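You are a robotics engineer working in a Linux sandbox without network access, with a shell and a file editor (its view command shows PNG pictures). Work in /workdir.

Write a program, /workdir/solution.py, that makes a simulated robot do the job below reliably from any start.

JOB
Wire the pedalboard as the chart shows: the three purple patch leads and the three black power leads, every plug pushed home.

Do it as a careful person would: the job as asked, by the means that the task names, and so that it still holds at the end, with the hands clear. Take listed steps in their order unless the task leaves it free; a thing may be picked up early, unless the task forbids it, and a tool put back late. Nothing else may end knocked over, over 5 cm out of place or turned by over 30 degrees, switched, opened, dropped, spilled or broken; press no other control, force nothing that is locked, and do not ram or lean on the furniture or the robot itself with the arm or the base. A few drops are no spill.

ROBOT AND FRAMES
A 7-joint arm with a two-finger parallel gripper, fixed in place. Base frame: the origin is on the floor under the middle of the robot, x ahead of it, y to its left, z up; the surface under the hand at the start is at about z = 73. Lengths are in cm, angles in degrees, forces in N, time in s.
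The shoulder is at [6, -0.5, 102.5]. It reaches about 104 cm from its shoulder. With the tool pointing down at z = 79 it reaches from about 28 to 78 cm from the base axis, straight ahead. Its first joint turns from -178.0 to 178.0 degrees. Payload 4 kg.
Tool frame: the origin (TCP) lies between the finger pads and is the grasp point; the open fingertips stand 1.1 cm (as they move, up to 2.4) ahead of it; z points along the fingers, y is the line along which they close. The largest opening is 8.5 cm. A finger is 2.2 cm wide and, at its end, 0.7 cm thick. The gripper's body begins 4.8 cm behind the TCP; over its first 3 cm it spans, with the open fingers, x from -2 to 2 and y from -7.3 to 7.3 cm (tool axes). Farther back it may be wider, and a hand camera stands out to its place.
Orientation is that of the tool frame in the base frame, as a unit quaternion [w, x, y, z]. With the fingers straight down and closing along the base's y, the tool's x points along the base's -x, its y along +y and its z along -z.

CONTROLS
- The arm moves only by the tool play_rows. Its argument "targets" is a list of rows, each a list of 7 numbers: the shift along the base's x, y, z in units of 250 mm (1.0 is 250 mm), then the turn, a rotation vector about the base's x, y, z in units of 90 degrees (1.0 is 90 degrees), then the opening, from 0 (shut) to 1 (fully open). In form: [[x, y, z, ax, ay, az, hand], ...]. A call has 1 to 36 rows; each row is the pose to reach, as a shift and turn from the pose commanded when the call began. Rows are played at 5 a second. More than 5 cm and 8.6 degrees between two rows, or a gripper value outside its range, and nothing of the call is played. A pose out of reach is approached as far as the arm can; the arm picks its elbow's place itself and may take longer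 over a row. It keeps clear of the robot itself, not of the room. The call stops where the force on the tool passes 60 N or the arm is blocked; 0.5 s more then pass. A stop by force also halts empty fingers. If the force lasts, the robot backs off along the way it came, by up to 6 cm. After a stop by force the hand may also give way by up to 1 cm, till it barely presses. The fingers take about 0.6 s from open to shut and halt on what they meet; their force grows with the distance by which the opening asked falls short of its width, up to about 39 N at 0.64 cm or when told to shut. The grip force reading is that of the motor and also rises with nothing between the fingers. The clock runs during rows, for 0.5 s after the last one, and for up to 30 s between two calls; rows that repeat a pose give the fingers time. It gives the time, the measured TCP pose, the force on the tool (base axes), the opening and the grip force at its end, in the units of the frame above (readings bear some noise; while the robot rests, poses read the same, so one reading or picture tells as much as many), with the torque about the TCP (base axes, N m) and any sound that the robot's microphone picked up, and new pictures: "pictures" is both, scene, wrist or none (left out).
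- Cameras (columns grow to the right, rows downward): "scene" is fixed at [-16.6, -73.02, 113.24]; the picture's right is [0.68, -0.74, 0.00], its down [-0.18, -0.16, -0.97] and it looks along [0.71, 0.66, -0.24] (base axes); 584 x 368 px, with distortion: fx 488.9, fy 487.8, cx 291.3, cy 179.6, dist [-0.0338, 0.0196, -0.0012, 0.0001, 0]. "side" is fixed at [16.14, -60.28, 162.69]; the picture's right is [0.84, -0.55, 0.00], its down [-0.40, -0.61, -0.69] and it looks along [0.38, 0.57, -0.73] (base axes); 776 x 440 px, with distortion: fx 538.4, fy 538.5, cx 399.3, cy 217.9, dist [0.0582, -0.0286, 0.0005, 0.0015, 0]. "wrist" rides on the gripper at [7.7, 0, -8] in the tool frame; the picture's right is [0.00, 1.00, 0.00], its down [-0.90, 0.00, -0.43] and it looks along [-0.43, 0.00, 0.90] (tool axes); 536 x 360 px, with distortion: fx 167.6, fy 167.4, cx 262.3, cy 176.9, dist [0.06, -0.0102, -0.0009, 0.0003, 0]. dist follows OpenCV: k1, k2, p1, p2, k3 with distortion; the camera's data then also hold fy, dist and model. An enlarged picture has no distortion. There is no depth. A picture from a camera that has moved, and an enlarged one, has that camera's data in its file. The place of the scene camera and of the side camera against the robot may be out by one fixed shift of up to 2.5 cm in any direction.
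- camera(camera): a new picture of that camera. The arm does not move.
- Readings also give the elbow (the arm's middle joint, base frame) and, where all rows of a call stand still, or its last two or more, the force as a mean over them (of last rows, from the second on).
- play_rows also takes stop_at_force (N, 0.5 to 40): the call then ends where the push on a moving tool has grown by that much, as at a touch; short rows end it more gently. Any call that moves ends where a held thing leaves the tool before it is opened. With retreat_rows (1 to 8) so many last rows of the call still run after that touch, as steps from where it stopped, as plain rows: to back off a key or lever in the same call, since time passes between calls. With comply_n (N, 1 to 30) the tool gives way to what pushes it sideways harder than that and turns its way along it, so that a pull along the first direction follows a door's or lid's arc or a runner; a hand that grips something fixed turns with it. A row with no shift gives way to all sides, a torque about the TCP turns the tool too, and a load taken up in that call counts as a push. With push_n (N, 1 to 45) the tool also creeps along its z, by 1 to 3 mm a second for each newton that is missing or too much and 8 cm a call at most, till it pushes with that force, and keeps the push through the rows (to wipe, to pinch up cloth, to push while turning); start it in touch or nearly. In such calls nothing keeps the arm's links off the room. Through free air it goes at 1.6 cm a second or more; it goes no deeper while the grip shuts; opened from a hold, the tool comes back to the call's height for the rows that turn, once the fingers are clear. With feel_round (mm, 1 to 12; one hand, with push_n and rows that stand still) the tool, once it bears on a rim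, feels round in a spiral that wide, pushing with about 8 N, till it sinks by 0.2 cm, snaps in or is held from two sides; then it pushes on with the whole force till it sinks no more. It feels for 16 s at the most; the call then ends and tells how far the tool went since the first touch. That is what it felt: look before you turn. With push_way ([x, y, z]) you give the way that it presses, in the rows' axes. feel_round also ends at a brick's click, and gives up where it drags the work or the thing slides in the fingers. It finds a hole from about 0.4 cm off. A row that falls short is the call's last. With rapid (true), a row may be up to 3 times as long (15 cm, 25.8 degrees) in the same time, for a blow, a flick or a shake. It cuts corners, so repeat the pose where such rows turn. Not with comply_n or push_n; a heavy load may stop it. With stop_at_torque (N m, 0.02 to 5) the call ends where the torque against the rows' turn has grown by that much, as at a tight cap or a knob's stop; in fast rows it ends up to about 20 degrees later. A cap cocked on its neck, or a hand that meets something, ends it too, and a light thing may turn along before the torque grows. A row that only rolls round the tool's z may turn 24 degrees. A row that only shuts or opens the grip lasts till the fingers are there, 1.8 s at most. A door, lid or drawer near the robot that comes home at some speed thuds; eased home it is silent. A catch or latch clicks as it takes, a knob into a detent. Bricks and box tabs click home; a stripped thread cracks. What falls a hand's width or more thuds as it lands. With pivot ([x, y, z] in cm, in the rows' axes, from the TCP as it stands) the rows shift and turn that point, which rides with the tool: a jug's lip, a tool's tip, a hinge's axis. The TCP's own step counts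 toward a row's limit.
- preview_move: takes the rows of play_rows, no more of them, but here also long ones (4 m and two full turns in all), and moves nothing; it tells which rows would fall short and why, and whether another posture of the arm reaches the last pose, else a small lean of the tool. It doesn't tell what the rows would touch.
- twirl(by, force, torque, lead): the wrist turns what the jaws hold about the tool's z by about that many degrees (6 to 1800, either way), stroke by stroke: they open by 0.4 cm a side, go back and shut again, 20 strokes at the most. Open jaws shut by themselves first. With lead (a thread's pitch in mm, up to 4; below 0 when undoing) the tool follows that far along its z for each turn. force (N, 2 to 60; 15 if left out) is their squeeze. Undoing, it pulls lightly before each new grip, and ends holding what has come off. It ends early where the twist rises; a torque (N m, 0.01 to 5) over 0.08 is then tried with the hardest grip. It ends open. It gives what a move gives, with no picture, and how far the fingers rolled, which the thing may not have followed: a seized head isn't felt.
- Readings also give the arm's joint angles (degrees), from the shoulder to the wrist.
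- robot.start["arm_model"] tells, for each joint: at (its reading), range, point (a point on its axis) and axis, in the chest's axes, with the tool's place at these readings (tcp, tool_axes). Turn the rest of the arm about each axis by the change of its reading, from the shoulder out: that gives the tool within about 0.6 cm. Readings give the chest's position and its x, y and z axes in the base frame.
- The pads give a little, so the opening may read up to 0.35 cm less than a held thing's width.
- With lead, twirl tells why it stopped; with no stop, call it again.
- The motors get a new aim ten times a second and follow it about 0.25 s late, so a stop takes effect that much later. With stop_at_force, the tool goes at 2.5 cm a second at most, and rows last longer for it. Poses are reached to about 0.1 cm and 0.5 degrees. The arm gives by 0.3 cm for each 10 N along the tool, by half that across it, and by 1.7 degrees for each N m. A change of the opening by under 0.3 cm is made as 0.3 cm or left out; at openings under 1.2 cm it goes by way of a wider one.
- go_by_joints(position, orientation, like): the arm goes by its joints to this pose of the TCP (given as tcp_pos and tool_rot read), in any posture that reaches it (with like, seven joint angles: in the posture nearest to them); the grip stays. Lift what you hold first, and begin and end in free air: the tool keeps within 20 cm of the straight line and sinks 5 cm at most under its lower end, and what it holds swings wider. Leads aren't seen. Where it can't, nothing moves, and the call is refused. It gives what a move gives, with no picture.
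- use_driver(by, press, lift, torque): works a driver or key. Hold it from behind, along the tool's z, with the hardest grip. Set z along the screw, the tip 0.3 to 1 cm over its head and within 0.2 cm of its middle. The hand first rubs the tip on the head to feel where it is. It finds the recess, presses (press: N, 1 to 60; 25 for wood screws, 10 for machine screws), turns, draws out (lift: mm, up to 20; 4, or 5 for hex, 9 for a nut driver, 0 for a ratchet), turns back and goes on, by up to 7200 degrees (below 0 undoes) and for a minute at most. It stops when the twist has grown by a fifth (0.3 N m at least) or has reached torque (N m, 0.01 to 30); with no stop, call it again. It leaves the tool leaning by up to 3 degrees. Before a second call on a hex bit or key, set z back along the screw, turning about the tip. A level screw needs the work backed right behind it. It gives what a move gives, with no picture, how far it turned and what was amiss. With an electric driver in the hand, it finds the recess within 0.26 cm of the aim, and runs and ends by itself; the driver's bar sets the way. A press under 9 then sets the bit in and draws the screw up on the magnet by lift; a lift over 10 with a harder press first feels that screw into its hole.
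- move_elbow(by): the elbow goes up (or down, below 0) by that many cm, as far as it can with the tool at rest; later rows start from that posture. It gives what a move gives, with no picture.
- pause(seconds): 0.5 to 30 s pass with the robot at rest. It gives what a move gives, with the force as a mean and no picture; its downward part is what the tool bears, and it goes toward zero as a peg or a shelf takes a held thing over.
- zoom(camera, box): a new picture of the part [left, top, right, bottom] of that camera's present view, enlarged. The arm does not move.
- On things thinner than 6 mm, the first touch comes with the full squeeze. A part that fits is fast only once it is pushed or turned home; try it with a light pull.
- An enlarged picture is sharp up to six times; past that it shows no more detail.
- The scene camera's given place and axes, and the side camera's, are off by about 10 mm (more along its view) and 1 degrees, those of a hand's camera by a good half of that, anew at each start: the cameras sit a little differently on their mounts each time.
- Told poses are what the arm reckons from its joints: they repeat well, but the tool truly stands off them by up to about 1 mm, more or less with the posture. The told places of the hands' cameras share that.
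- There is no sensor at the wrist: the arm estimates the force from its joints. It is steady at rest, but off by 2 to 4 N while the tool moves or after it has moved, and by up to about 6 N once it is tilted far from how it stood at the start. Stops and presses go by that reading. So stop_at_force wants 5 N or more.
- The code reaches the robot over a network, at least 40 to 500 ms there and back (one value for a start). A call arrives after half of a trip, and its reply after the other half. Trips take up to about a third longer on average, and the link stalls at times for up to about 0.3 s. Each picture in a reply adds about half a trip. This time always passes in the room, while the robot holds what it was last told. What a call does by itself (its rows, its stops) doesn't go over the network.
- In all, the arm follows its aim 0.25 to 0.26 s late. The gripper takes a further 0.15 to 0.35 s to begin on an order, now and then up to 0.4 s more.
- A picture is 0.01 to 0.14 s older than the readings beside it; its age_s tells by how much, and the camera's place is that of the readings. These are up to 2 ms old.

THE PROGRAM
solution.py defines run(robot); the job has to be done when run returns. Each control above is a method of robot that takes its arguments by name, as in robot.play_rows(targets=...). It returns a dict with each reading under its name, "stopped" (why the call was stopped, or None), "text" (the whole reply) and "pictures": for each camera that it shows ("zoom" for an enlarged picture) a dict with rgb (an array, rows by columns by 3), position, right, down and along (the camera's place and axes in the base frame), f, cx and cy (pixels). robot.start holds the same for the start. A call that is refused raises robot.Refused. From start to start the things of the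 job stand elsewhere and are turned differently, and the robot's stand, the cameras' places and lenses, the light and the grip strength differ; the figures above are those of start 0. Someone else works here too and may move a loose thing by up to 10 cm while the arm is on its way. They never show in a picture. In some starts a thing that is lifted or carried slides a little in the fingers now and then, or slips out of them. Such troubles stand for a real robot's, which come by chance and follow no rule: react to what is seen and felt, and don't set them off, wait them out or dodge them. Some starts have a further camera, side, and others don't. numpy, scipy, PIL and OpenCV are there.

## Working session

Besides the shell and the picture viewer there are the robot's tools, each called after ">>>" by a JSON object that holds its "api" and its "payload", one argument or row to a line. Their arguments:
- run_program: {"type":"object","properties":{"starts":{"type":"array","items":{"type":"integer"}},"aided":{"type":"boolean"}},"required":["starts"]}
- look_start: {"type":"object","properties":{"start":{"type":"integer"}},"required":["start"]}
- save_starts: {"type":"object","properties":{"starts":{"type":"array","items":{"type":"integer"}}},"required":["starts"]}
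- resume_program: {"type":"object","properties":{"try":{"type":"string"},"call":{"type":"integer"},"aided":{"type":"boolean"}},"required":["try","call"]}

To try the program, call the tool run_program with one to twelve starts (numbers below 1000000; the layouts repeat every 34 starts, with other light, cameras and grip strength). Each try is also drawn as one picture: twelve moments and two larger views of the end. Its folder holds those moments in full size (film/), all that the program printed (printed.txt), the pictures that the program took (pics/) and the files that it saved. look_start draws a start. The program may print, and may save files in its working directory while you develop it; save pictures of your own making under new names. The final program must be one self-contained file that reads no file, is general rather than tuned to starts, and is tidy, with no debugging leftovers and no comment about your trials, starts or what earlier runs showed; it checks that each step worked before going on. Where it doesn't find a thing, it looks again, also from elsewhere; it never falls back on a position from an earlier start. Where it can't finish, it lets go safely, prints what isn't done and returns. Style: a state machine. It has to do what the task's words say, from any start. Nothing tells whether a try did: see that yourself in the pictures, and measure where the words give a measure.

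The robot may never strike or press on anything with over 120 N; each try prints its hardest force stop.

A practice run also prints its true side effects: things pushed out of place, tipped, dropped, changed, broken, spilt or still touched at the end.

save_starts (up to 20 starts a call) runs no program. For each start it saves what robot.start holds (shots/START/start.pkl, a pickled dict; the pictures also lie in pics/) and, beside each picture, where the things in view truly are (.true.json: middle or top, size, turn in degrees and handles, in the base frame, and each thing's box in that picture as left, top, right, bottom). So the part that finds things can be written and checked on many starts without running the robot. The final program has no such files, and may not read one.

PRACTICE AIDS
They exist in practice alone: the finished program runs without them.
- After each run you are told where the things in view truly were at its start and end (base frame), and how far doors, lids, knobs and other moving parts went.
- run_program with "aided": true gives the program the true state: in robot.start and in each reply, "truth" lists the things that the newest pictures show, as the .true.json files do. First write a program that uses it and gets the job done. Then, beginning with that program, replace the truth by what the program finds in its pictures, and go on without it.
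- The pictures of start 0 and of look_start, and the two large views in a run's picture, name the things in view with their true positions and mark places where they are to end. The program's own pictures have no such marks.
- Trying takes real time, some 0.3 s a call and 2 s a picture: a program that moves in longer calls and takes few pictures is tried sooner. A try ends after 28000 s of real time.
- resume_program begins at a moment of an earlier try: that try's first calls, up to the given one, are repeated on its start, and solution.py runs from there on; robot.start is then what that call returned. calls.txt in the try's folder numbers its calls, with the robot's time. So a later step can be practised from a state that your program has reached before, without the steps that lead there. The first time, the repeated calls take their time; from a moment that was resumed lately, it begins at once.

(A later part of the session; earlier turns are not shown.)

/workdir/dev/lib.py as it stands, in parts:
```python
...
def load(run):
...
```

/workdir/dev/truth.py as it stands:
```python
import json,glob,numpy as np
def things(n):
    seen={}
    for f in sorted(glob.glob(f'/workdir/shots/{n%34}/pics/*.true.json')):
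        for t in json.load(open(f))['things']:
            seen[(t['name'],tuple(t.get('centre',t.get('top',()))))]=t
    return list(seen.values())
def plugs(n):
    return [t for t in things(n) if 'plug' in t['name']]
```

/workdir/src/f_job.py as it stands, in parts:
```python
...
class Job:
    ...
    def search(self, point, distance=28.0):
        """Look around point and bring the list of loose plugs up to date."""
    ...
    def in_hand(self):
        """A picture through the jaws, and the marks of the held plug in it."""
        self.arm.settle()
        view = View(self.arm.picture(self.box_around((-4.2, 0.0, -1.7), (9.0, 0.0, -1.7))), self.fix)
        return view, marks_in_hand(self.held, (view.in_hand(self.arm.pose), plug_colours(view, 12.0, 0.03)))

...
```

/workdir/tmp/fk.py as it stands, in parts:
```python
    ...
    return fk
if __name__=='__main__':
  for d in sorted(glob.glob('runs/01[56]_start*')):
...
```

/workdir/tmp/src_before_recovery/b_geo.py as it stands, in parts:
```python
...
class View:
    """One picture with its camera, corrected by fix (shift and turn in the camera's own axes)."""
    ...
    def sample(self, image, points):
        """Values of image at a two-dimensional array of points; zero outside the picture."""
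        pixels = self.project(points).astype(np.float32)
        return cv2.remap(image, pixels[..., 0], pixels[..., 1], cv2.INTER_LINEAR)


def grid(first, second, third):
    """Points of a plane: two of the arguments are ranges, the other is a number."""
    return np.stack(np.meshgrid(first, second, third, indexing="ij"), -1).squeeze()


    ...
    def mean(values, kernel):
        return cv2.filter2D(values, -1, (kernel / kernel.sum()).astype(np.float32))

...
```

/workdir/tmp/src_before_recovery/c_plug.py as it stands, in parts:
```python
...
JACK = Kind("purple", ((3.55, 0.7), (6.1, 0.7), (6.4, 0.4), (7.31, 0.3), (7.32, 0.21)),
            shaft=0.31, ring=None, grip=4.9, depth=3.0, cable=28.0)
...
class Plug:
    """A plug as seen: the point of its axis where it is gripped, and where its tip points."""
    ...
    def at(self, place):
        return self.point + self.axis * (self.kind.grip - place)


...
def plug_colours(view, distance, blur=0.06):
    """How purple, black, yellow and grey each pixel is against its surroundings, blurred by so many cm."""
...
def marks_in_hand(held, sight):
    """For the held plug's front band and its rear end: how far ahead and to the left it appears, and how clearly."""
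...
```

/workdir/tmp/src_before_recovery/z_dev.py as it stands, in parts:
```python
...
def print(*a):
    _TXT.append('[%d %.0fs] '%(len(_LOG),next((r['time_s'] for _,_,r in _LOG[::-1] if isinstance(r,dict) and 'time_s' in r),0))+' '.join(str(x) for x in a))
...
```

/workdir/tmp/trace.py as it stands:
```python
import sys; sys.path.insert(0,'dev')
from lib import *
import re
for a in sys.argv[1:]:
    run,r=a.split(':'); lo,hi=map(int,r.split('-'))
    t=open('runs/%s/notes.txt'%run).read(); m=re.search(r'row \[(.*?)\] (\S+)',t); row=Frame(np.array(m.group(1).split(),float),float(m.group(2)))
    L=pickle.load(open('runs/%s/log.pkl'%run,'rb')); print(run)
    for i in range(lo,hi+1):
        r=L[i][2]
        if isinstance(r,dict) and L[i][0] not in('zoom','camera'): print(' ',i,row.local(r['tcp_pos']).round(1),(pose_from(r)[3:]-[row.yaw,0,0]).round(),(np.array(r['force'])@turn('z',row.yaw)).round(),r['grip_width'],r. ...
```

```bash
cd /workdir && python3 tmp/odd.py 020 26 | cut -c1-2500; echo; python3 tmp/odd.py 020 28 | cut -c1-2500
```

```text
== 020_start26 c110 FAULT ('drop', 'lay_out', 'POWER 9V', 2, 0.1) | c112 heard thud | c113 lost 0.0 | c126 grasp False [0. 0. 0.] short -0.45 width 1.12 | c129 put down [-14. -25. 1.] -74 back 11 | c321 FAULT ('drop', 'bring', 'REVERB IN', 1, 0.9) | c324 lost 0.0 | c332 REVERB IN plug [ -4.6 -19.1 0.7] -1 free 0.72 -12 score 0.56 1.03 PROPPED | c337 grasp False [-20. -2. 7.] short 0.02 width 1.32 | c338 caught [-1.1 0.7 -3.4] | c348 REVERB IN plug [ -4.4 -19.6 0.7] -17 free 0.54 -5 score 0.66 0.97 PROPPED | c353 grasp False [-20. 13. 7.] short 0.00 width 1.32 | c356 put down [ -9. -20. 1.] -37 back 11 | c357 caught [ 4. 1.2 -4.8] | c358 heard pop | c364 refind 0.73 0.65 (array([-0.65, 0.24, 0. ]), np.float64(0.5)) | c375 grasp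 False [-20. 10. 0.] short -0.13 width 1.32 | c378 put down [-10. -21. 1.] -37 back 11 | c403 in hand 0.03 d-0.20 y0.04 (0.9 1.3) 1.27 | c406 MISS REVERB IN | c413 stop 1.84 15 | c414 press 2.19 21 2 | c418 press 3.01 20 2 | c420 MISS REVERB IN | c424 socket [ 0.98 -0.15] | c429 press 2.54 19 1 | c432 press 3.12 18 -1 | c433 MISS REVERB IN | c436 put down [ -8. -22. 1.] 0 back 11 | c446 draw out PHASER OUT 1.27 | c447 heard pop | c465 in hand 0.72 d0.08 y0.04 (1.0 1.0) 1.27 | c465 socket [ 0.66 -0.12] | c468 stop 1.72 15 | c472 press 2.98 19 4 | c473 press 2.99 22 6 | c474 press 3.00 24 6 | c475 MISS REVERB IN | c479 socket [ 0.85 -0.12] | c482 stop 1.78 15 | c483 press 2.18 23 2 | c484 press 2.40 22 2 | c487 press 3.13 18 2 | c488 press 3.14 21 3 | c489 MISS REVERB IN | c493 in hand -0.10 d0.14 y-0.03 (0.9 1.0) 1.27 | c498 press 2.69 18 2 | c502 MISS REVERB IN | c506 in hand -0.11 d0.18 y0.02 (0.9 1.0) 1.27 | c506 socket [0.46 0.08] | c509 MISS REVERB IN | c512 put down [ -9. -21. 1.] 0 back 11 | c525 PHASER OUT plug [ -8.9 -21. 0.7] 0 free 0.26 -6 score 0.95 1.09 PROPPED | c554 stop 1.80 15 | c556 press 2.85 18 5 | c557 press 2.85 21 6 | c558 press 2.87 23 7 | c559 press 3.08 24 7 | c560 press 3.09 26 8 | c561 MISS PHASER OUT | c568 stop 1.50 15 | c569 MISS PHASER OUT | c576 stop 1.51 15 | c577 MISS PHASER OUT | c580 put down [ -9. -21. 1.] 0 back 11 | c622 stop 1.33 15 | c623 MISS PHASER OUT | c630 stop 1.57 15 | c632 press 2.28 21 6 | c633 press 2.42 21 2 | c636 press 2.97 21 2 | c637 MISS PHASER OUT | c641 socket [ 0.96 -0.13] | c644 stop 1.50 15 | c645 MISS PHASER OUT | c648 put down [ -9. -21. 1.] 0 back 11 | c661 PHASER OUT plug [ -9.1 -20.9 0.7] -1 free 0.33 -6 score 0.85 1.08 PROPPED | c690 stop 1.14 15 | c691 MISS PHASER OU

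== 020_start28 c212 FAULT ('drop', 'lay_out', 'PHASER OUT', 2, 0.7) | c214 heard thud | c215 lost 0.0 | c251 MISS PHASER OUT | c258 stop 1.16 15 | c259 MISS PHASER OUT | c266 stop 1.14 15 | c267 MISS PHASER OUT | c270 put down [-11. -22. 1.] -30 back 11 | c312 MISS PHASER OUT | c319 MISS PHASER OUT | c326 stop 1.05 15 | c327 MISS PHASER OUT | c334 stop 1.21 15 | c335 MISS PHASER OUT | c338 put down [-12. -21. 1.] -30 back 11 | c347 refind 0.73 0.72 (array([-0.21, -0.08, 0. ]), np.float64(0.7)) | c382 MISS PHASER OUT | c389 MISS PHASER OUT | c396 stop 1.02 15 | c397 MISS PHASER OUT | c404 stop 1.03 15 | c405 MISS PHASER OUT | c408 put down [-12. -21. 1.] -30 back 11 | c450 MISS PHASER OUT | c457 stop 1.18 15 | c458 MISS PHASER OUT | c465 stop 1.17 15 | c466 MISS PHASER OUT | c469 put down [-11. -22. 1.] -30 back 11 | c510 MISS PHASER OUT | c517 MISS PHASER OUT | c524 stop 0.95 15 | c525 MISS PHASER OUT | c532 stop 0.91 15 | c533 MISS PHASER OUT | c536 put down [-11. -22. 1.] -30 back 11 | c577 MISS PHASER OUT | c584 MISS PHASER OUT | c591 stop 0.94 15 | c592 MISS PHASER OUT | c599 stop 0.99 15 | c600 MISS PHASER OUT | c603 put down [-11. -22. 1.] -30 back 11 | c612 refind 0.73 0.69 (array([-0.54, 0.25, 0. ]), np.float64(0.7)) | c647 MISS PHASER OUT | c654 MISS PHASER OUT | c661 stop 0.96 15 | c662 MISS PHASER OUT | c669 stop 1.00 15 | c670 MISS PHASER OUT | c673 put down [-11. -22. 1.] -30 back 11 | c715 MISS PHASER OUT | c722 stop 1.16 15 | c723 MISS PHASER OUT | c730 stop 1.20 15 | c731 MISS PHASER OUT | c738 stop 1.08 15 | c739 MISS PHASER OUT | c742 put down [-11. -22. 1.] -30 back 11 | c783 MISS PHASER OUT | c790 stop 1.12 15 | c791 MISS PHASER OUT | c798 stop 1.11 15 | c799 MISS PHASER OUT | c801 caught [ -5.4 -3.7 -11.5] | c811 PHASER OUT plug [ -9.7 -20. 0.7] -31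 free -0.04 5 score 0.44 0.45 | c815 refind 0.76 0.18 (array([-5.31, -1.89, 0. ]), np.float64(-4.8)) | c826 grasp False [20. 10. -7.] short -0.01 width 1.32 | c827 heard pop | c829 put down [-11. -24. 1.] -24 back 11 | c841 Traceback (most recent call last): |   File "solution.py", line 1551, in run |     job=Job(r); job.run() |                 ~~~~~~~^^ |   File "solution.py", line 953, in run |     state = state() |   File "solution.py", line 1214, in measure_plug |     sights = [self.look(self.plug.point, 22.0, aside, breadth=15.0) for aside in (across, -across)] |               ~~~~~~~~~^^^^^^^^^^^^^^^^^^^^^^^^^^^^^^^^^^^^^^^^^^^^ |   File "solution.py", line 1043, in look |     self.tra
```

```bash
cd /workdir && sed -n '/FAULT/,+32p' runs/020_start28/notes.txt | cut -c1-130 | head -36; sed -n '/c213\|^\[213/,+12p' runs/020_start27/notes.txt | cut -c1-130; python3 tmp/show.py 3 440 020_start28:228,248,256 020_start27:224,250,253
```

```text
[212 372s] FAULT ('drop', 'lay_out', 'PHASER OUT', 2, 0.7)
[214 376s] heard thud
[215 378s]    lost 0.0
[222 387s] PHASER OUT plug [ -8.3 -36.1   0.7] -91 free 0.24 -4 score 0.99 1.09 
[227 396s]    grasp True [0. 0. 0.] short -0.02 width 1.27
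[229 398s]    gripped -0.02 d0.02 y-0.04 (0.9 1.3) 1.27
[248 454s]    in hand 0.01 d0.06 y0.03 (1.0 1.2) 1.27
[248 454s]    socket [ 0.   -0.05]
[250 457s]    stop 0.37 9
[251 458s]    MISS
[255 463s]    in hand 0.00 d0.04 y0.02 (1.0 1.2) 1.27
[255 463s]    socket [-0.    0.01]
[257 466s]    stop 1.13 9
[258 468s]    stop 1.16 15
[259 469s]    MISS
[263 474s]    in hand -0.03 d0.04 y0.00 (1.0 1.2) 1.27
[263 474s]    socket [0.01 0.01]
[265 478s]    stop 1.12 9
[266 479s]    stop 1.14 15
[267 480s]    MISS
[270 486s]    put down [-11. -22.   1.] -30 back 11
[283 515s] PHASER OUT plug [-10.9 -21.9   0.7] -33 free 0.26 -7 score 0.95 1.13 
[288 523s]    grasp True [0. 0. 0.] short -0.02 width 1.27
[290 524s]    gripped -0.04 d0.10 y0.04 (0.8 1.3) 1.27
[309 586s]    in hand 0.03 d0.06 y0.04 (0.9 1.2) 1.27
[309 586s]    socket [-0.09  0.03]
[311 589s]    stop 0.31 9
[312 590s]    MISS
[316 594s]    in hand -0.07 d0.09 y0.00 (1.0 1.2) 1.27
[316 594s]    socket [-0.05  0.  ]
[318 598s]    stop 0.45 9
[319 599s]    MISS
[323 603s]    in hand -0.02 d0.08 y0.00 (1.0 1.2) 1.27
[213 399s] FAULT ('drop', 'lay_out', 'POWER 12V', 2, 0.9)
[215 405s] heard thud
[216 407s]    lost 0.0
[224 417s] POWER 12V plug [  1.9 -33.6   0.6] -70 free 0.01 0 score 0.56 0.56 
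[229 426s]    grasp True [0. 0. 0.] short 0.02 width 1.12
[231 427s]    gripped 0.09 d0.54 y0.25 (0.6 0.6) 1.12
[250 488s]    in hand 0.08 d0.15 y-0.02 (0.6 0.6) 1.08
[250 488s]    NO SOCKET
[253 492s]    refind 0.55 0.43 (array([-1.74,  0.12,  0.  ]), np.float64(3.7))
[257 498s]    in hand -0.02 d0.13 y-0.02 (0.6 0.6) 1.08
[257 498s]    NO SOCKET
[259 502s]    stop -0.01 9
[260 504s]    press 1.41 3 2 
```

View /workdir/tmp/show.png

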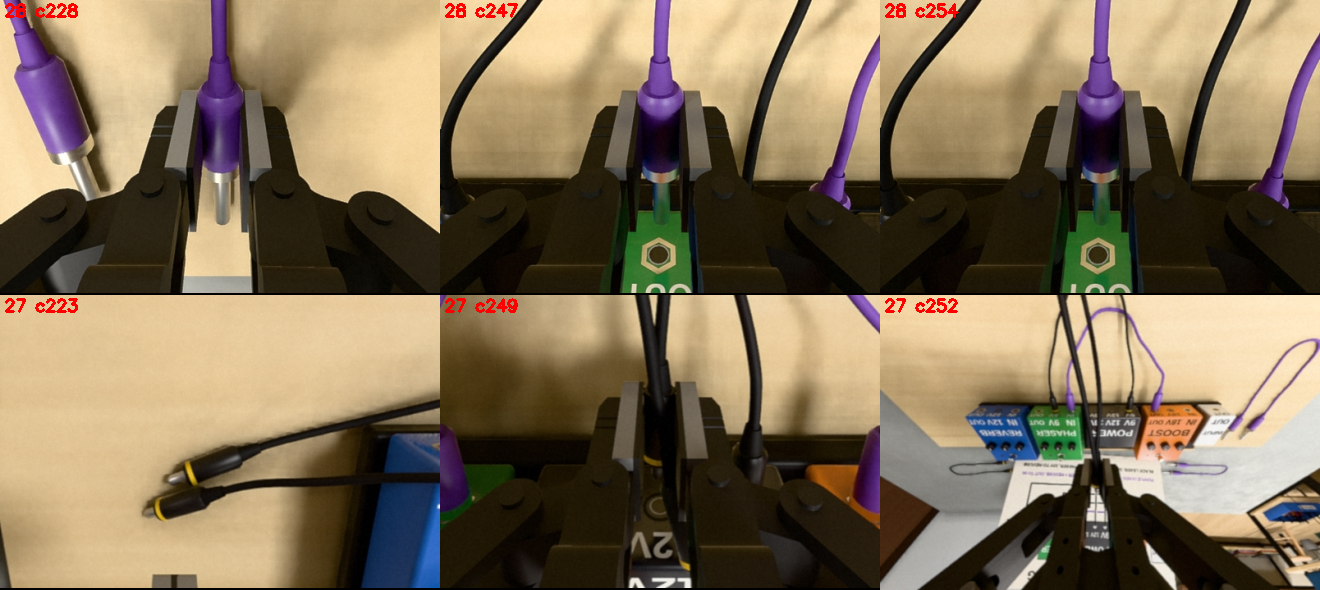

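```bash
cd /workdir && python3 tmp/trace.py 020_start28:246-267 | cut -c1-100; python3 - <<'EOF'
import pickle
for run,idx in (('020_start28',[63,64,65,66,67,248,257]),):
    L=pickle.load(open('/workdir/runs/%s/log.pkl'%run,'rb'))
    for i in idx:
        r=L[i][2]
        if 'joint angles' in r: print(i,r['joint angles'],r['elbow'])
EOF
grep -A8 'PHASER OUT plug' runs/016_start28/notes.txt | cut -c1-110; grep -B1 -A3 'stop' runs/020_start28/notes.txt | head -40 | grep -E 'stop|press' | cut -c1-60 | head -14
```

```text
020_start28
  246 [ -6.4 -14.    6.2] [ 0. -0.  0.] [ 1. -2. -1.] 1.27  
  248 [ -5.5 -14.1   6.1] [-0.  0.  0.] [-2. -0. -2.] 1.27  
  249 [ -4.5 -14.1   6.2] [-0.  0. -0.] [-1. -2. -0.] 1.27  stopped in row 7: the force on the tool 
  250 [ -4.4 -14.1   6.3] [-0.  0. -0.] [-2. -2. -0.] 1.27  
  251 [ -6.4 -14.1   6.2] [-0.  0. -0.] [-0. -1. -2.] 1.27  
  252 [ -6.5 -14.    6.1] [ 0. -0.  1.] [ 0. -1. -1.] 1.27  
  253 [ -6.5 -14.    6.1] [0. 0. 0.] [ 0. -1. -1.] 1.27  
  255 [ -5.5 -14.1   6.3] [-0. -0. -0.] [-1. -1. -2.] 1.27  
  256 [ -3.8 -14.1   6.4] [-0. -0. -0.] [-2. -2. -2.] 1.27  stopped in row 10: the force on the tool
  257 [ -3.8 -14.1   6.3] [ 0. -0.  0.] [-1. -3. -1.] 1.27  stopped in row 5: the force on the tool 
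  258 [ -3.8 -14.1   6.3] [0. 0. 0.] [-3. -2. -2.] 1.27  
  259 [ -6.4 -14.1   6.4] [0. 0. 0.] [ 0. -1.  0.] 1.27  
  260 [ -6.5 -14.1   6.2] [0. 0. 0.] [ 1. -1.  1.] 1.27  
  261 [ -6.5 -14.1   6.2] [0. 0. 0.] [ 1. -1.  1.] 1.27  
  263 [ -5.5 -14.    6.5] [-0. -0. -0.] [-1. -1.  0.] 1.27  
  264 [ -3.8 -14.1   6.4] [ 0. -1. -0.] [-2. -1. -2.] 1.27  stopped in row 11: the force on the tool
  265 [ -3.8 -14.1   6.3] [ 0. -0.  0.] [-1. -1. -4.] 1.27  stopped in row 6: the force on the tool 
  266 [ -3.8 -14.1   6.3] [-0.  0.  0.] [-2. -1. -8.] 1.27  
  267 [ -6.3 -14.1   6.8] [ 0.  1. -0.] [ 0. -2. -2.] 1.27  
63 [-60.5, 66.5, -80.0, 110.7, -109.7, -73.5, -45.5] [23.99, -33.9, 119.82]
64 [-60.8, 66.4, -80.0, 111.3, -109.4, -72.9, -45.8] [23.81, -33.89, 119.89]
65 [-60.8, 66.4, -80.0, 111.3, -109.4, -72.9, -45.8] [23.81, -33.89, 119.89]
66 [-62.8, 60.4, -87.3, 107.1, -118.0, -79.4, -41.3] [21.62, -32.81, 123.81]
67 [-58.3, 43.3, -65.4, 107.1, -134.5, -60.9, -26.2] [20.2, -24.7, 133.49]
248 [-54.5, 39.6, -38.7, 114.0, -141.6, -39.5, -9.2] [20.81, -21.99, 135.19]
257 [-53.1, 41.1, -39.1, 110.4, -142.3, -42.3, -8.5] [21.9, -22.3, 134.5]
[202 350s] PHASER OUT plug [ 5.6 32.6  0.7] 0 free 0.17 1 score 1.11 1.14 
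[207 358s]    grasp True [0. 0. 0.] short -0.12 width 1.27
[209 359s]    gripped -0.06 d-0.05 y0.05 (0.7 1.2) 1.27
[217 382s]    in hand -0.05 d-0.01 y0.05 (1.0 1.1) 1.27
[217 382s]    socket [0.02 0.  ]
[219 387s]    stop 1.95 9
[220 389s]    press 2.94 10 3 snap
[229 401s] REVERB IN plug [-11.  -26.3   0.7] -49 free 0.12 1 score 1.11 1.13 
[234 410s]    grasp True [0. 0. 0.] short 0.01 width 1.27
[63 126s]    stop 1.82 9
[64 128s]    press 2.98 11 5 snap
[88 165s]    stop 1.90 9
[89 167s]    press 3.06 9 3 snap
[115 214s]    stop 0.42 9
[116 216s]    press 1.11 7 2 snap
[140 252s]    stop 0.33 9
[141 253s]    press 1.02 9 3 snap
[167 300s]    stop 0.43 9
[168 301s]    press 1.14 7 4 snap
[192 338s]    stop 0.40 9
[193 339s]    press 1.11 6 1 snap
[250 457s]    stop 0.37 9
```

```bash
cd /workdir && cat > tmp/pitch.py <<'EOF'
import re,glob,sys,collections
rows=[]
for f in sorted(g for r in sys.argv[1:] for g in glob.glob('/workdir/runs/%s_start*/notes.txt'%r)):
    cur=None
    for l in open(f):
        m=re.search(r'\[(\d+) \d+s\] (.*?) plug \[.*free (\S+) (\S+) score (\S+) (\S+) ?(\w*)',l)
        if m: cur=dict(run=f.split('/')[-2],c=m[1],name=m[2],dz=float(m[3]),p=float(m[4]),s0=float(m[5]),s1=float(m[6]),prop=m[7],ev=[],d=[]); rows.append(cur); continue
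        if cur is None: continue
        if 'in hand' in l: cur['d'].append(float(re.search(r' d(\S+)',l)[1]))
        if ' stop ' in l: cur['ev'].append('s'+l.split()[3])
        if 'MISS' in l: cur['ev'].append('M')
        if 'snap' in l: cur['ev'].append('OK'); cur['fz']=float(l.split()[5])
J=[r for r in rows if r['ev'] and not r['name'].endswith('V')]
by=collections.defaultdict(list)
for r in J: by[r['p']+0].append(r)
for p in sorted(by):
    R=by[p]; ok=[r for r in R if 'M' not in r['ev']]
    print('pitch',p,'n',len(R),'missed',len(R)-len(ok),'dz %.2f gain %.2f'%(sum(r['dz'] for r in R)/len(R),sum(r['s1']-r['s0'] for r in R)/len(R)),'d %.2f'%(sum(r['d'][0] for r in R)/len(R)),'fz %.1f'%(sum(r.get('fz',0) for r in ok)/max(1,len(ok))))
for r in rows:
    if 'M' in r['ev']: print(r['run'],r['c'],r['name'],r['dz'],r['p'],r['s0'],r['s1'],r['prop'],r['d'],' '.join(r['ev']))
EOF
python3 tmp/pitch.py 014 015 016 018
```

```text
pitch -10.0 n 2 missed 1 dz 0.70 gain 0.36 d -0.21 fz 4.0
pitch -6.0 n 1 missed 1 dz 0.36 gain 0.29 d 0.05 fz 0.0
pitch -5.0 n 4 missed 1 dz 0.12 gain 0.08 d -0.00 fz 4.7
pitch -4.0 n 3 missed 0 dz 0.16 gain 0.02 d -0.03 fz 3.3
pitch -3.0 n 7 missed 1 dz 0.08 gain 0.02 d 0.02 fz 1.2
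pitch -2.0 n 11 missed 2 dz 0.12 gain 0.02 d -0.05 fz 1.6
pitch -1.0 n 9 missed 0 dz 0.08 gain 0.00 d 0.01 fz 2.4
pitch 0.0 n 77 missed 3 dz 0.09 gain 0.01 d 0.01 fz 2.9
pitch 1.0 n 128 missed 11 dz 0.09 gain 0.01 d 0.01 fz 2.3
pitch 2.0 n 2 missed 0 dz 0.09 gain 0.01 d 0.01 fz 3.5
pitch 4.0 n 1 missed 1 dz -0.10 gain 0.01 d 0.15 fz 0.0
014_start1 44 PHASER IN 0.12 1.0 0.97 0.99  [-0.01, -0.03, -0.02] s1.45 M s1.92 OK
014_start1 241 POWER 18V 0.17 -14.0 0.9 0.97 PROPPED [-0.31, -0.3, -0.06, -0.07, -0.09, -0.14, 0.08] s0.13 M s-0.12 M s0.05 M s0.06 M s0.33 OK
014_start12 71 BOOST OUT 0.08 1.0 0.99 0.99  [-0.1, -0.12, 0.01, -0.01, -0.07, -0.11] s0.25 M s1.21 M s0.11 M s1.92 OK
014_start12 302 BOOST 18V 0.03 -2.0 0.81 0.83  [-0.16, -0.19, -0.01, -0.0, -0.15, -0.18] s0.31 M s0.41 M s0.11 M s0.18 OK
014_start12 357 BOOST IN 0.12 -2.0 0.91 0.93  [-0.13, -0.15, -0.02, -0.0, -0.03, -0.07, -0.06, -0.08, 0.03, -0.0, 0.0, -0.0] s0.19 M s1.21 M s0.06 M s0.34 M s1.10 M s0.26 M s0.36 M s1.05 M s0.34 M
014_start12 460 BOOST IN 0.36 -6.0 0.77 1.06 PROPPED [0.05, 0.04, 0.02, 0.01, -0.07, -0.07] s0.03 M s1.32 M s-0.02 M s1.59 OK
014_start6 374 INPUT OUT 0.12 1.0 1.08 1.1  [0.05, 0.0, -0.01] s1.37 M s1.95 OK
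014_start8 212 REVERB IN 0.11 1.0 0.75 0.76  [0.0, -0.01, -0.01] s1.37 M s1.92 OK
014_start9 367 POWER 9V -0.1 -2.0 0.78 0.8  [-0.07, -0.17, -0.16, -0.16, -0.5, -0.62, -0.09, -0.16, -0.17, -0.02] s0.41 M s0.16 M
015_start14 203 PHASER OUT 0.15 1.0 1.1 1.13  [-0.06, -0.06] s0.89 M s2.02 OK
015_start14 370 BOOST IN 0.16 -0.0 1.1 1.13  [-0.04, -0.04, -0.07, -0.05] s1.44 M s0.25 M s1.46 M s0.77 M
015_start14 422 BOOST IN 0.14 -3.0 1.08 1.12  [0.07, 0.05, 0.07] s1.10 M s1.14 M s1.10 M
015_start14 466 BOOST IN 0.24 -5.0 0.97 1.1  [0.01, 0.01, 0.01] s1.31 M s1.20 M s0.37 M
015_start14 537 INPUT OUT 0.05 1.0 1.12 1.12  [0.01, -0.0] s1.51 M s1.97 OK
015_start17 368 BOOST IN 0.07 -2.0 0.96 0.98  [-0.01, -0.03] s1.53 M s2.02 OK
015_start18 72 BOOST OUT 0.04 1.0 1.09 1.09  [-0.04, -0.01] s1.52 M s2.01 OK
015_start19 337 INPUT OUT 0.11 1.0 1.13 1.14  [0.06, 0.05] s1.43 M s1.95 OK
015_start20 71 BOOST OUT 0.14 1.0 1.04 1.06  [0.05, 0.05] s1.48 M s2.00 OK
015_start8 227 REVERB IN 0.12 -0.0 1.01 1.02  [0.03, 0.04] s1.45 M s2.07 OK
015_start9 72 BOOST OUT 0.12 1.0 1.06 1.07  [0.02, 0.04] s1.37 M s1.93 OK
015_start9 130 PHASER 9V -0.02 -2.0 0.85 0.85  [0.55, -0.59, -0.47, -0.57, -0.59] s0.27 M s0.31 M s0.33 M
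015_start9 188 PHASER 9V 0.05 0.0 0.82 0.83  [0.58, -0.62, -0.62, -0.6, -0.62] s0.27 M s0.36 M s0.32 M
015_start9 246 PHASER 9V 0.0 0.0 0.82 0.82  [0.55, -0.62, -0.59] s0.23 M
016_start25 44 PHASER IN 0.09 0.0 1.11 1.12  [-0.09, -0.12, 0.0] s0.18 M s0.17 M s1.56 OK
016_start25 387 BOOST IN 0.63 -10.0 0.69 0.93 PROPPED [-0.52, -0.16] s-0.16 M
016_start25 478 BOOST IN -0.1 4.0 0.49 0.5  [0.15, 0.02, 0.0, 0.14] s1.35 s1.39 M s1.38 s1.42 M s1.39 s1.42 M s0.74 s0.72 M
018_start21 221 PHASER OUT 0.08 1.0 1.13 1.14  [-0.23, -0.08, -0.09, -0.02] s1.00 s1.19 M s0.12 M s1.48 s1.80 M s0.92 s1.98 OK
018_start21 323 POWER 18V 0.18 6.0 0.82 0.87  [-0.21, -0.04] s0.24 M s0.12 OK
018_start21 363 BOOST 18V -0.08 -3.0 0.89 0.9  [0.06, 0.05, 0.07, 0.06] s0.67 M s0.06 OK
```

```bash
cd /workdir && cat > tmp/t_tip.py <<'EOF'
import sys; sys.path.insert(0,'dev')
from lib import *
import re,glob
def cases(runs):
    for f in sorted(g for r in runs for g in glob.glob('/workdir/runs/%s_start*/notes.txt'%r)):
        cur=None; out=[]
        for l in open(f):
            m=re.search(r'\[(\d+) \d+s\] (.*?) plug \[.*free (\S+) (\S+) score (\S+) (\S+) ?(\w*)',l)
            if m: cur=dict(run=f.split('/')[-2],c=int(m[1]),name=m[2],dz=float(m[3]),p=float(m[4]),prop=m[7],ev=[],hand=[]); out.append(cur); continue
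            if cur is None: continue
            c=int(l[1:].split()[0]) if l[0]=='[' else 0
            if 'gripped' in l: cur['grip']=c; cur['d0']=float(re.search(r' d(\S+)',l)[1])
            if 'in hand' in l: cur['hand'].append(c)
            if ' stop ' in l: cur['ev'].append('s'+l.split()[3])
            if 'MISS' in l: cur['ev'].append('M')
            if 'snap' in l: cur['ev'].append('OK'); cur['fz']=float(l.split()[5])
        yield f.split('/')[-2],[r for r in out if r['ev'] and 'grip' in r and not r['name'].endswith('V')]
def strip(p):
    v=p['view'].in_hand(p['pose'])
    return v.sample(v.rgb, grid(np.arange(-3.5,7.5,1/30),np.arange(-0.9,0.9,1/30),-1.7))
if __name__=='__main__':
    D=[]
    for run,C in cases(['015','016','018','020']):
        if not C: continue
        L,S,P,row=load(run)
        for r in C:
            g=[p for p in P if p['i']<=r['grip']][-1]; h=[p for p in P if p['i']<=r['hand'][0]][-1]
            r['g']=(g['view'].in_hand(g['pose'])); r['h']=h['view'].in_hand(h['pose'])
            for k in 'gh': r[k]=dict(r[k].__dict__)
            D.append(r)
    pickle.dump(D,open('tmp/tips.pkl','wb')); print(len(D))
EOF
python3 tmp/t_tip.py && cat > tmp/t_tip2.py <<'EOF'
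import sys; sys.path.insert(0,'dev')
from lib import *
D=pickle.load(open('tmp/tips.pkl','rb'))
def view(d):
    v=View.__new__(View); v.__dict__.update(d); return v
def strip(v): return v.sample(v.rgb, grid(np.arange(-3.3,7.0,1/28),np.arange(-0.8,0.8,1/28),-1.7))
if __name__=='__main__':
    A=[r for r in D if r['p']<=-3][:14]; B=[r for r in D if r['p']>=0 and 'M' not in r['ev']][::13][:14]
    rows=[]
    for k in 'gh':
        ims=[]
        for r in A+B:
            im=np.ascontiguousarray(strip(view(r[k]))[:,:,::-1]); cv2.putText(im,'%d%s'%(r['p'],'M'*('M' in r['ev'])),(0,14),0,0.45,(0,0,255),1)
            cv2.line(im,(0,int(8.2*28)),(8,int(8.2*28)),(0,255,255),1); ims.append(im)
        rows.append(np.hstack(ims))
    cv2.imwrite('tmp/show.png',np.vstack(rows))
EOF
python3 tmp/t_tip2.py
```

```text
229
```

View /workdir/tmp/show.png

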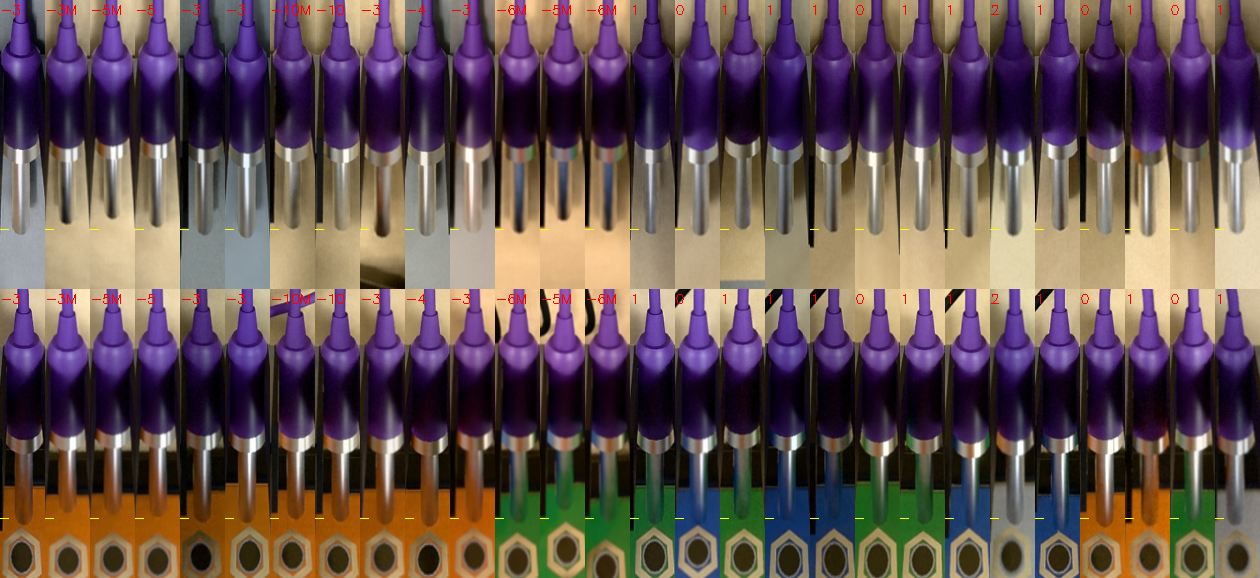

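```bash
cd /workdir && cat > tmp/t_tip3.py <<'EOF'
import sys; sys.path.insert(0,'dev')
from lib import *
from t_tip2 import D,view
def tip_mark(held, v, around):
    aheads=around+np.arange(-1.2,0.8,0.02)
    image=np.sqrt(cv2.GaussianBlur(v.rgb.astype(np.float32),(0,0),1.0))
    def colours(gaps):
        pts=np.array([held.at(0.3)+(0.3+g)*(np.cos(a)*held.axis+np.sin(a)*np.array([0,1,0])) for a in np.radians([-50,-25,0,25,50]) for g in gaps])
        return v.sample(image, pts+aheads[:,None,None]*held.axis).reshape(len(aheads),5,len(gaps),3).mean(2)
    step=np.linalg.norm(colours((-0.05,-0.1))-colours((0.05,0.1)),axis=-1)
    beyond=np.linalg.norm(colours((0.1,0.15))-colours((0.35,0.5)),axis=-1)
    s=(step-0.5*beyond).mean(1)
    w=np.maximum(s-0.85*s.max(),0)+1e-9
    return np.average(aheads,0,w),s.max()
held=Plug(JACK,np.array([0,0,-1.7]),0.0)
out=[]
for r in D:
    res=[]
    for k in 'gh':
        v=view(r[k]); m=marks_in_hand(held,(v,plug_colours(v,12.0,0.03)))
        t,q=tip_mark(held,v,m[0,0]); res+=[m[0,0],m[1,0]-m[0,0],t-m[0,0],q]
    r['m']=res; out.append(res)
pickle.dump(D,open('tmp/tips2.pkl','wb'))
A=np.array(out); ok=np.array(['M' not in r['ev'] and r['p']>=0 for r in D])
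print('level ok: percentiles 2,10,50,90,98'); print(np.percentile(A[ok],[2,10,50,90,98],axis=0))
med=np.median(A[ok],0)
n=0
for r in D:
    m=np.array(r['m'])
    if r['run'][:3]=='020' and r['run'][-2:] in('26','28'):
        n+=1
        if n%4: continue
    if r['p']<=-3 or 'M' in r['ev'] or abs(m[2]-med[2])>0.17: print(r['run'][:3],r['run'][9:],r['c'],r['p'],r['prop'][:1],m.round(2),' '.join(r['ev'])[:30],r.get('fz'))
EOF
python3 tmp/t_tip3.py
```

```text
level ok: percentiles 2,10,50,90,98
[[-0.2  -0.08 -0.51  1.27 -0.22 -0.1  -1.19  1.07]
 [-0.14 -0.05  0.12  1.81 -0.18 -0.05 -1.18  1.27]
 [-0.06 -0.01  0.18  3.21 -0.04  0.03  0.12  1.71]
 [ 0.01  0.04  0.23  4.65  0.06  0.08  0.47  2.54]
 [ 0.05  0.07  0.27  6.6   0.11  0.12  0.57  3.08]]
015 12 331 -3.0  [-0.06 -0.16  0.24  1.82 -0.01 -0.05  0.25  1.01] s2.04 OK 2.0
015 14 203 1.0  [-0.12  0.03  0.16  2.27 -0.02 -0.02 -1.14  2.74] s0.89 M s2.02 OK -3.0
015 14 370 -0.0  [ 0.07 -0.02  0.15  2.57  0.22 -0.06 -1.18  1.97] s1.44 M s0.25 M s1.46 M s0.77  None
015 14 422 -3.0  [-0.07  0.09 -0.16  7.17 -0.05  0.09 -0.24  1.62] s1.10 M s1.14 M s1.10 M None
015 14 466 -5.0  [-0.17  0.14 -0.25  6.36 -0.14  0.05 -0.38  1.36] s1.31 M s1.20 M s0.37 M None
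015 14 511 -5.0 P [-0.18  0.07  0.07  5.1  -0.15  0.08 -0.77  1.66] s1.70 OK 3.0
015 14 537 1.0  [-0.1   0.03  0.13  3.77  0.01  0.04  0.09  1.33] s1.51 M s1.97 OK 0.0
015 16 46 0.0  [-0.1   0.   -1.16  1.39 -0.11  0.1   0.5   1.33] s1.96 OK 3.0
015 17 368 -2.0  [-0.07 -0.08  0.25  0.82 -0.01  0.02  0.24  1.05] s1.53 M s2.02 OK -4.0
015 18 72 1.0  [-0.02 -0.06  0.12  4.65  0.1  -0.08 -1.01  2.45] s1.52 M s2.01 OK -3.0
015 18 340 -3.0  [-0.02 -0.06  0.18  2.81 -0.09  0.01 -1.17  1.78] s1.98 OK 1.0
015 19 310 -2.0  [ 0.05 -0.06 -0.01  0.52  0.16 -0.03 -0.5   1.24] s1.96 OK 3.0
015 19 337 1.0  [-0.12  0.01  0.16  4.41 -0.1   0.    0.15  3.03] s1.43 M s1.95 OK 1.0
015 20 44 -0.0  [ 0.01 -0.08 -0.56  1.35 -0.1  -0.03 -1.14  1.69] s1.95 OK 0.0
015 20 71 1.0  [ 0.06 -0.09  0.19  4.29  0.08 -0.04 -0.93  1.43] s1.48 M s2.00 OK -1.0
015 20 348 -3.0  [ 0.03 -0.11  0.25  2.25 -0.08 -0.05 -1.19  1.62] s2.05 OK -2.0
015 8 227 -0.0  [-0.15 -0.01  0.13  4.15 -0.06 -0.   -1.1   2.05] s1.45 M s2.07 OK 1.0
015 9 44 0.0  [-0.06 -0.01 -0.91  1.27 -0.02 -0.01  0.35  1.04] s2.04 OK 4.0
015 9 72 1.0  [-0.11 -0.    0.17  6.   -0.17 -0.    0.56  1.44] s1.37 M s1.93 OK 1.0
016 25 44 0.0  [-0.01 -0.01  0.18  4.42  0.1  -0.11  0.76  2.75] s0.18 M s0.17 M s1.56 OK 3.0
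016 25 387 -10.0 P [-0.07  0.04  0.02  3.56 -0.02 -0.52 -1.17  1.39] s-0.16 M None
016 25 478 4.0  [ 0.26 -0.53 -0.75  2.04  0.11  0.14  0.78  2.35] s1.35 s1.39 M s1.38 s1.42 M s1 None
016 25 533 -10.0 P [-0.04  0.09  0.04  1.39  0.03  0.07 -1.1   1.64] s1.45 s2.04 OK 4.0
016 27 350 -3.0  [0.06 0.02 0.18 8.6  0.01 0.04 0.37 0.94] s1.95 OK 3.0
016 28 312 -4.0  [ 0.01 -0.06  0.2   2.25  0.06 -0.01  0.21  1.3 ] s1.93 OK 3.0
016 29 217 -2.0  [-0.03  0.01 -0.05  2.82 -0.09  0.07  0.4   1.8 ] s1.26 s1.94 OK 2.0
016 33 44 -0.0  [ 0.02 -0.05 -0.45  1.28 -0.06 -0.05 -1.19  2.07] s2.10 OK 1.0
018 2 336 -2.0  [-0.1  -0.01 -1.12  0.79  0.01  0.03  0.12  1.2 ] s1.99 OK 4.0
018 21 221 1.0  [-0.12  0.01  0.18  2.35  0.07 -0.23 -0.27  2.12] s1.00 s1.19 M s0.12 M s1.48 s1 7.0
018 25 75 1.0  [-0.15  0.   -1.05  1.36 -0.19 -0.    0.02  1.4 ] s1.99 OK -1.0
018 26 340 -3.0  [-0.08 -0.05 -0.82  0.98 -0.09  0.05  0.46  0.74] s2.02 OK 1.0
020 23 434 -2.0  [ 0.08  0.07 -0.08  6.48  0.18  0.04  0.78  1.91] s1.27 s2.10 OK 2.0
020 26 390 1.0  [-0.03  0.02  0.14  4.92 -0.05 -0.17  0.77  2.65] s0.06 M s1.28 s1.84 M s1.61 M  None
020 26 733 -6.0 P [-0.12  0.13  0.06  6.51 -0.12  0.07 -0.87  1.53] s0.19 M s1.45 s1.86 OK 3.0
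020 27 47 0.0  [-0.1   0.02 -0.37  1.24 -0.13  0.09 -1.17  1.94] s2.07 OK -0.0
020 28 222 -4.0  [-0.08  0.06 -0.2   4.76 -0.05  0.11  0.58  1.29] s0.37 M s1.13 s1.16 M s1.12 s1 None
020 28 481 -7.0  [-0.    0.1  -0.41  2.27 -0.02  0.15  0.48  1.57] s0.20 M s0.36 M s0.93 s0.95 M  None
020 28 754 -7.0  [ 0.03  0.12 -0.47  2.16  0.05  0.15  0.36  1.38] s0.43 M s1.07 s1.12 M s1.03 s1 None
020 30 314 -4.0  [ 0.01 -0.03  0.26  1.04  0.08  0.01  0.41  1.64] s1.54 s1.86 OK 0.0
```

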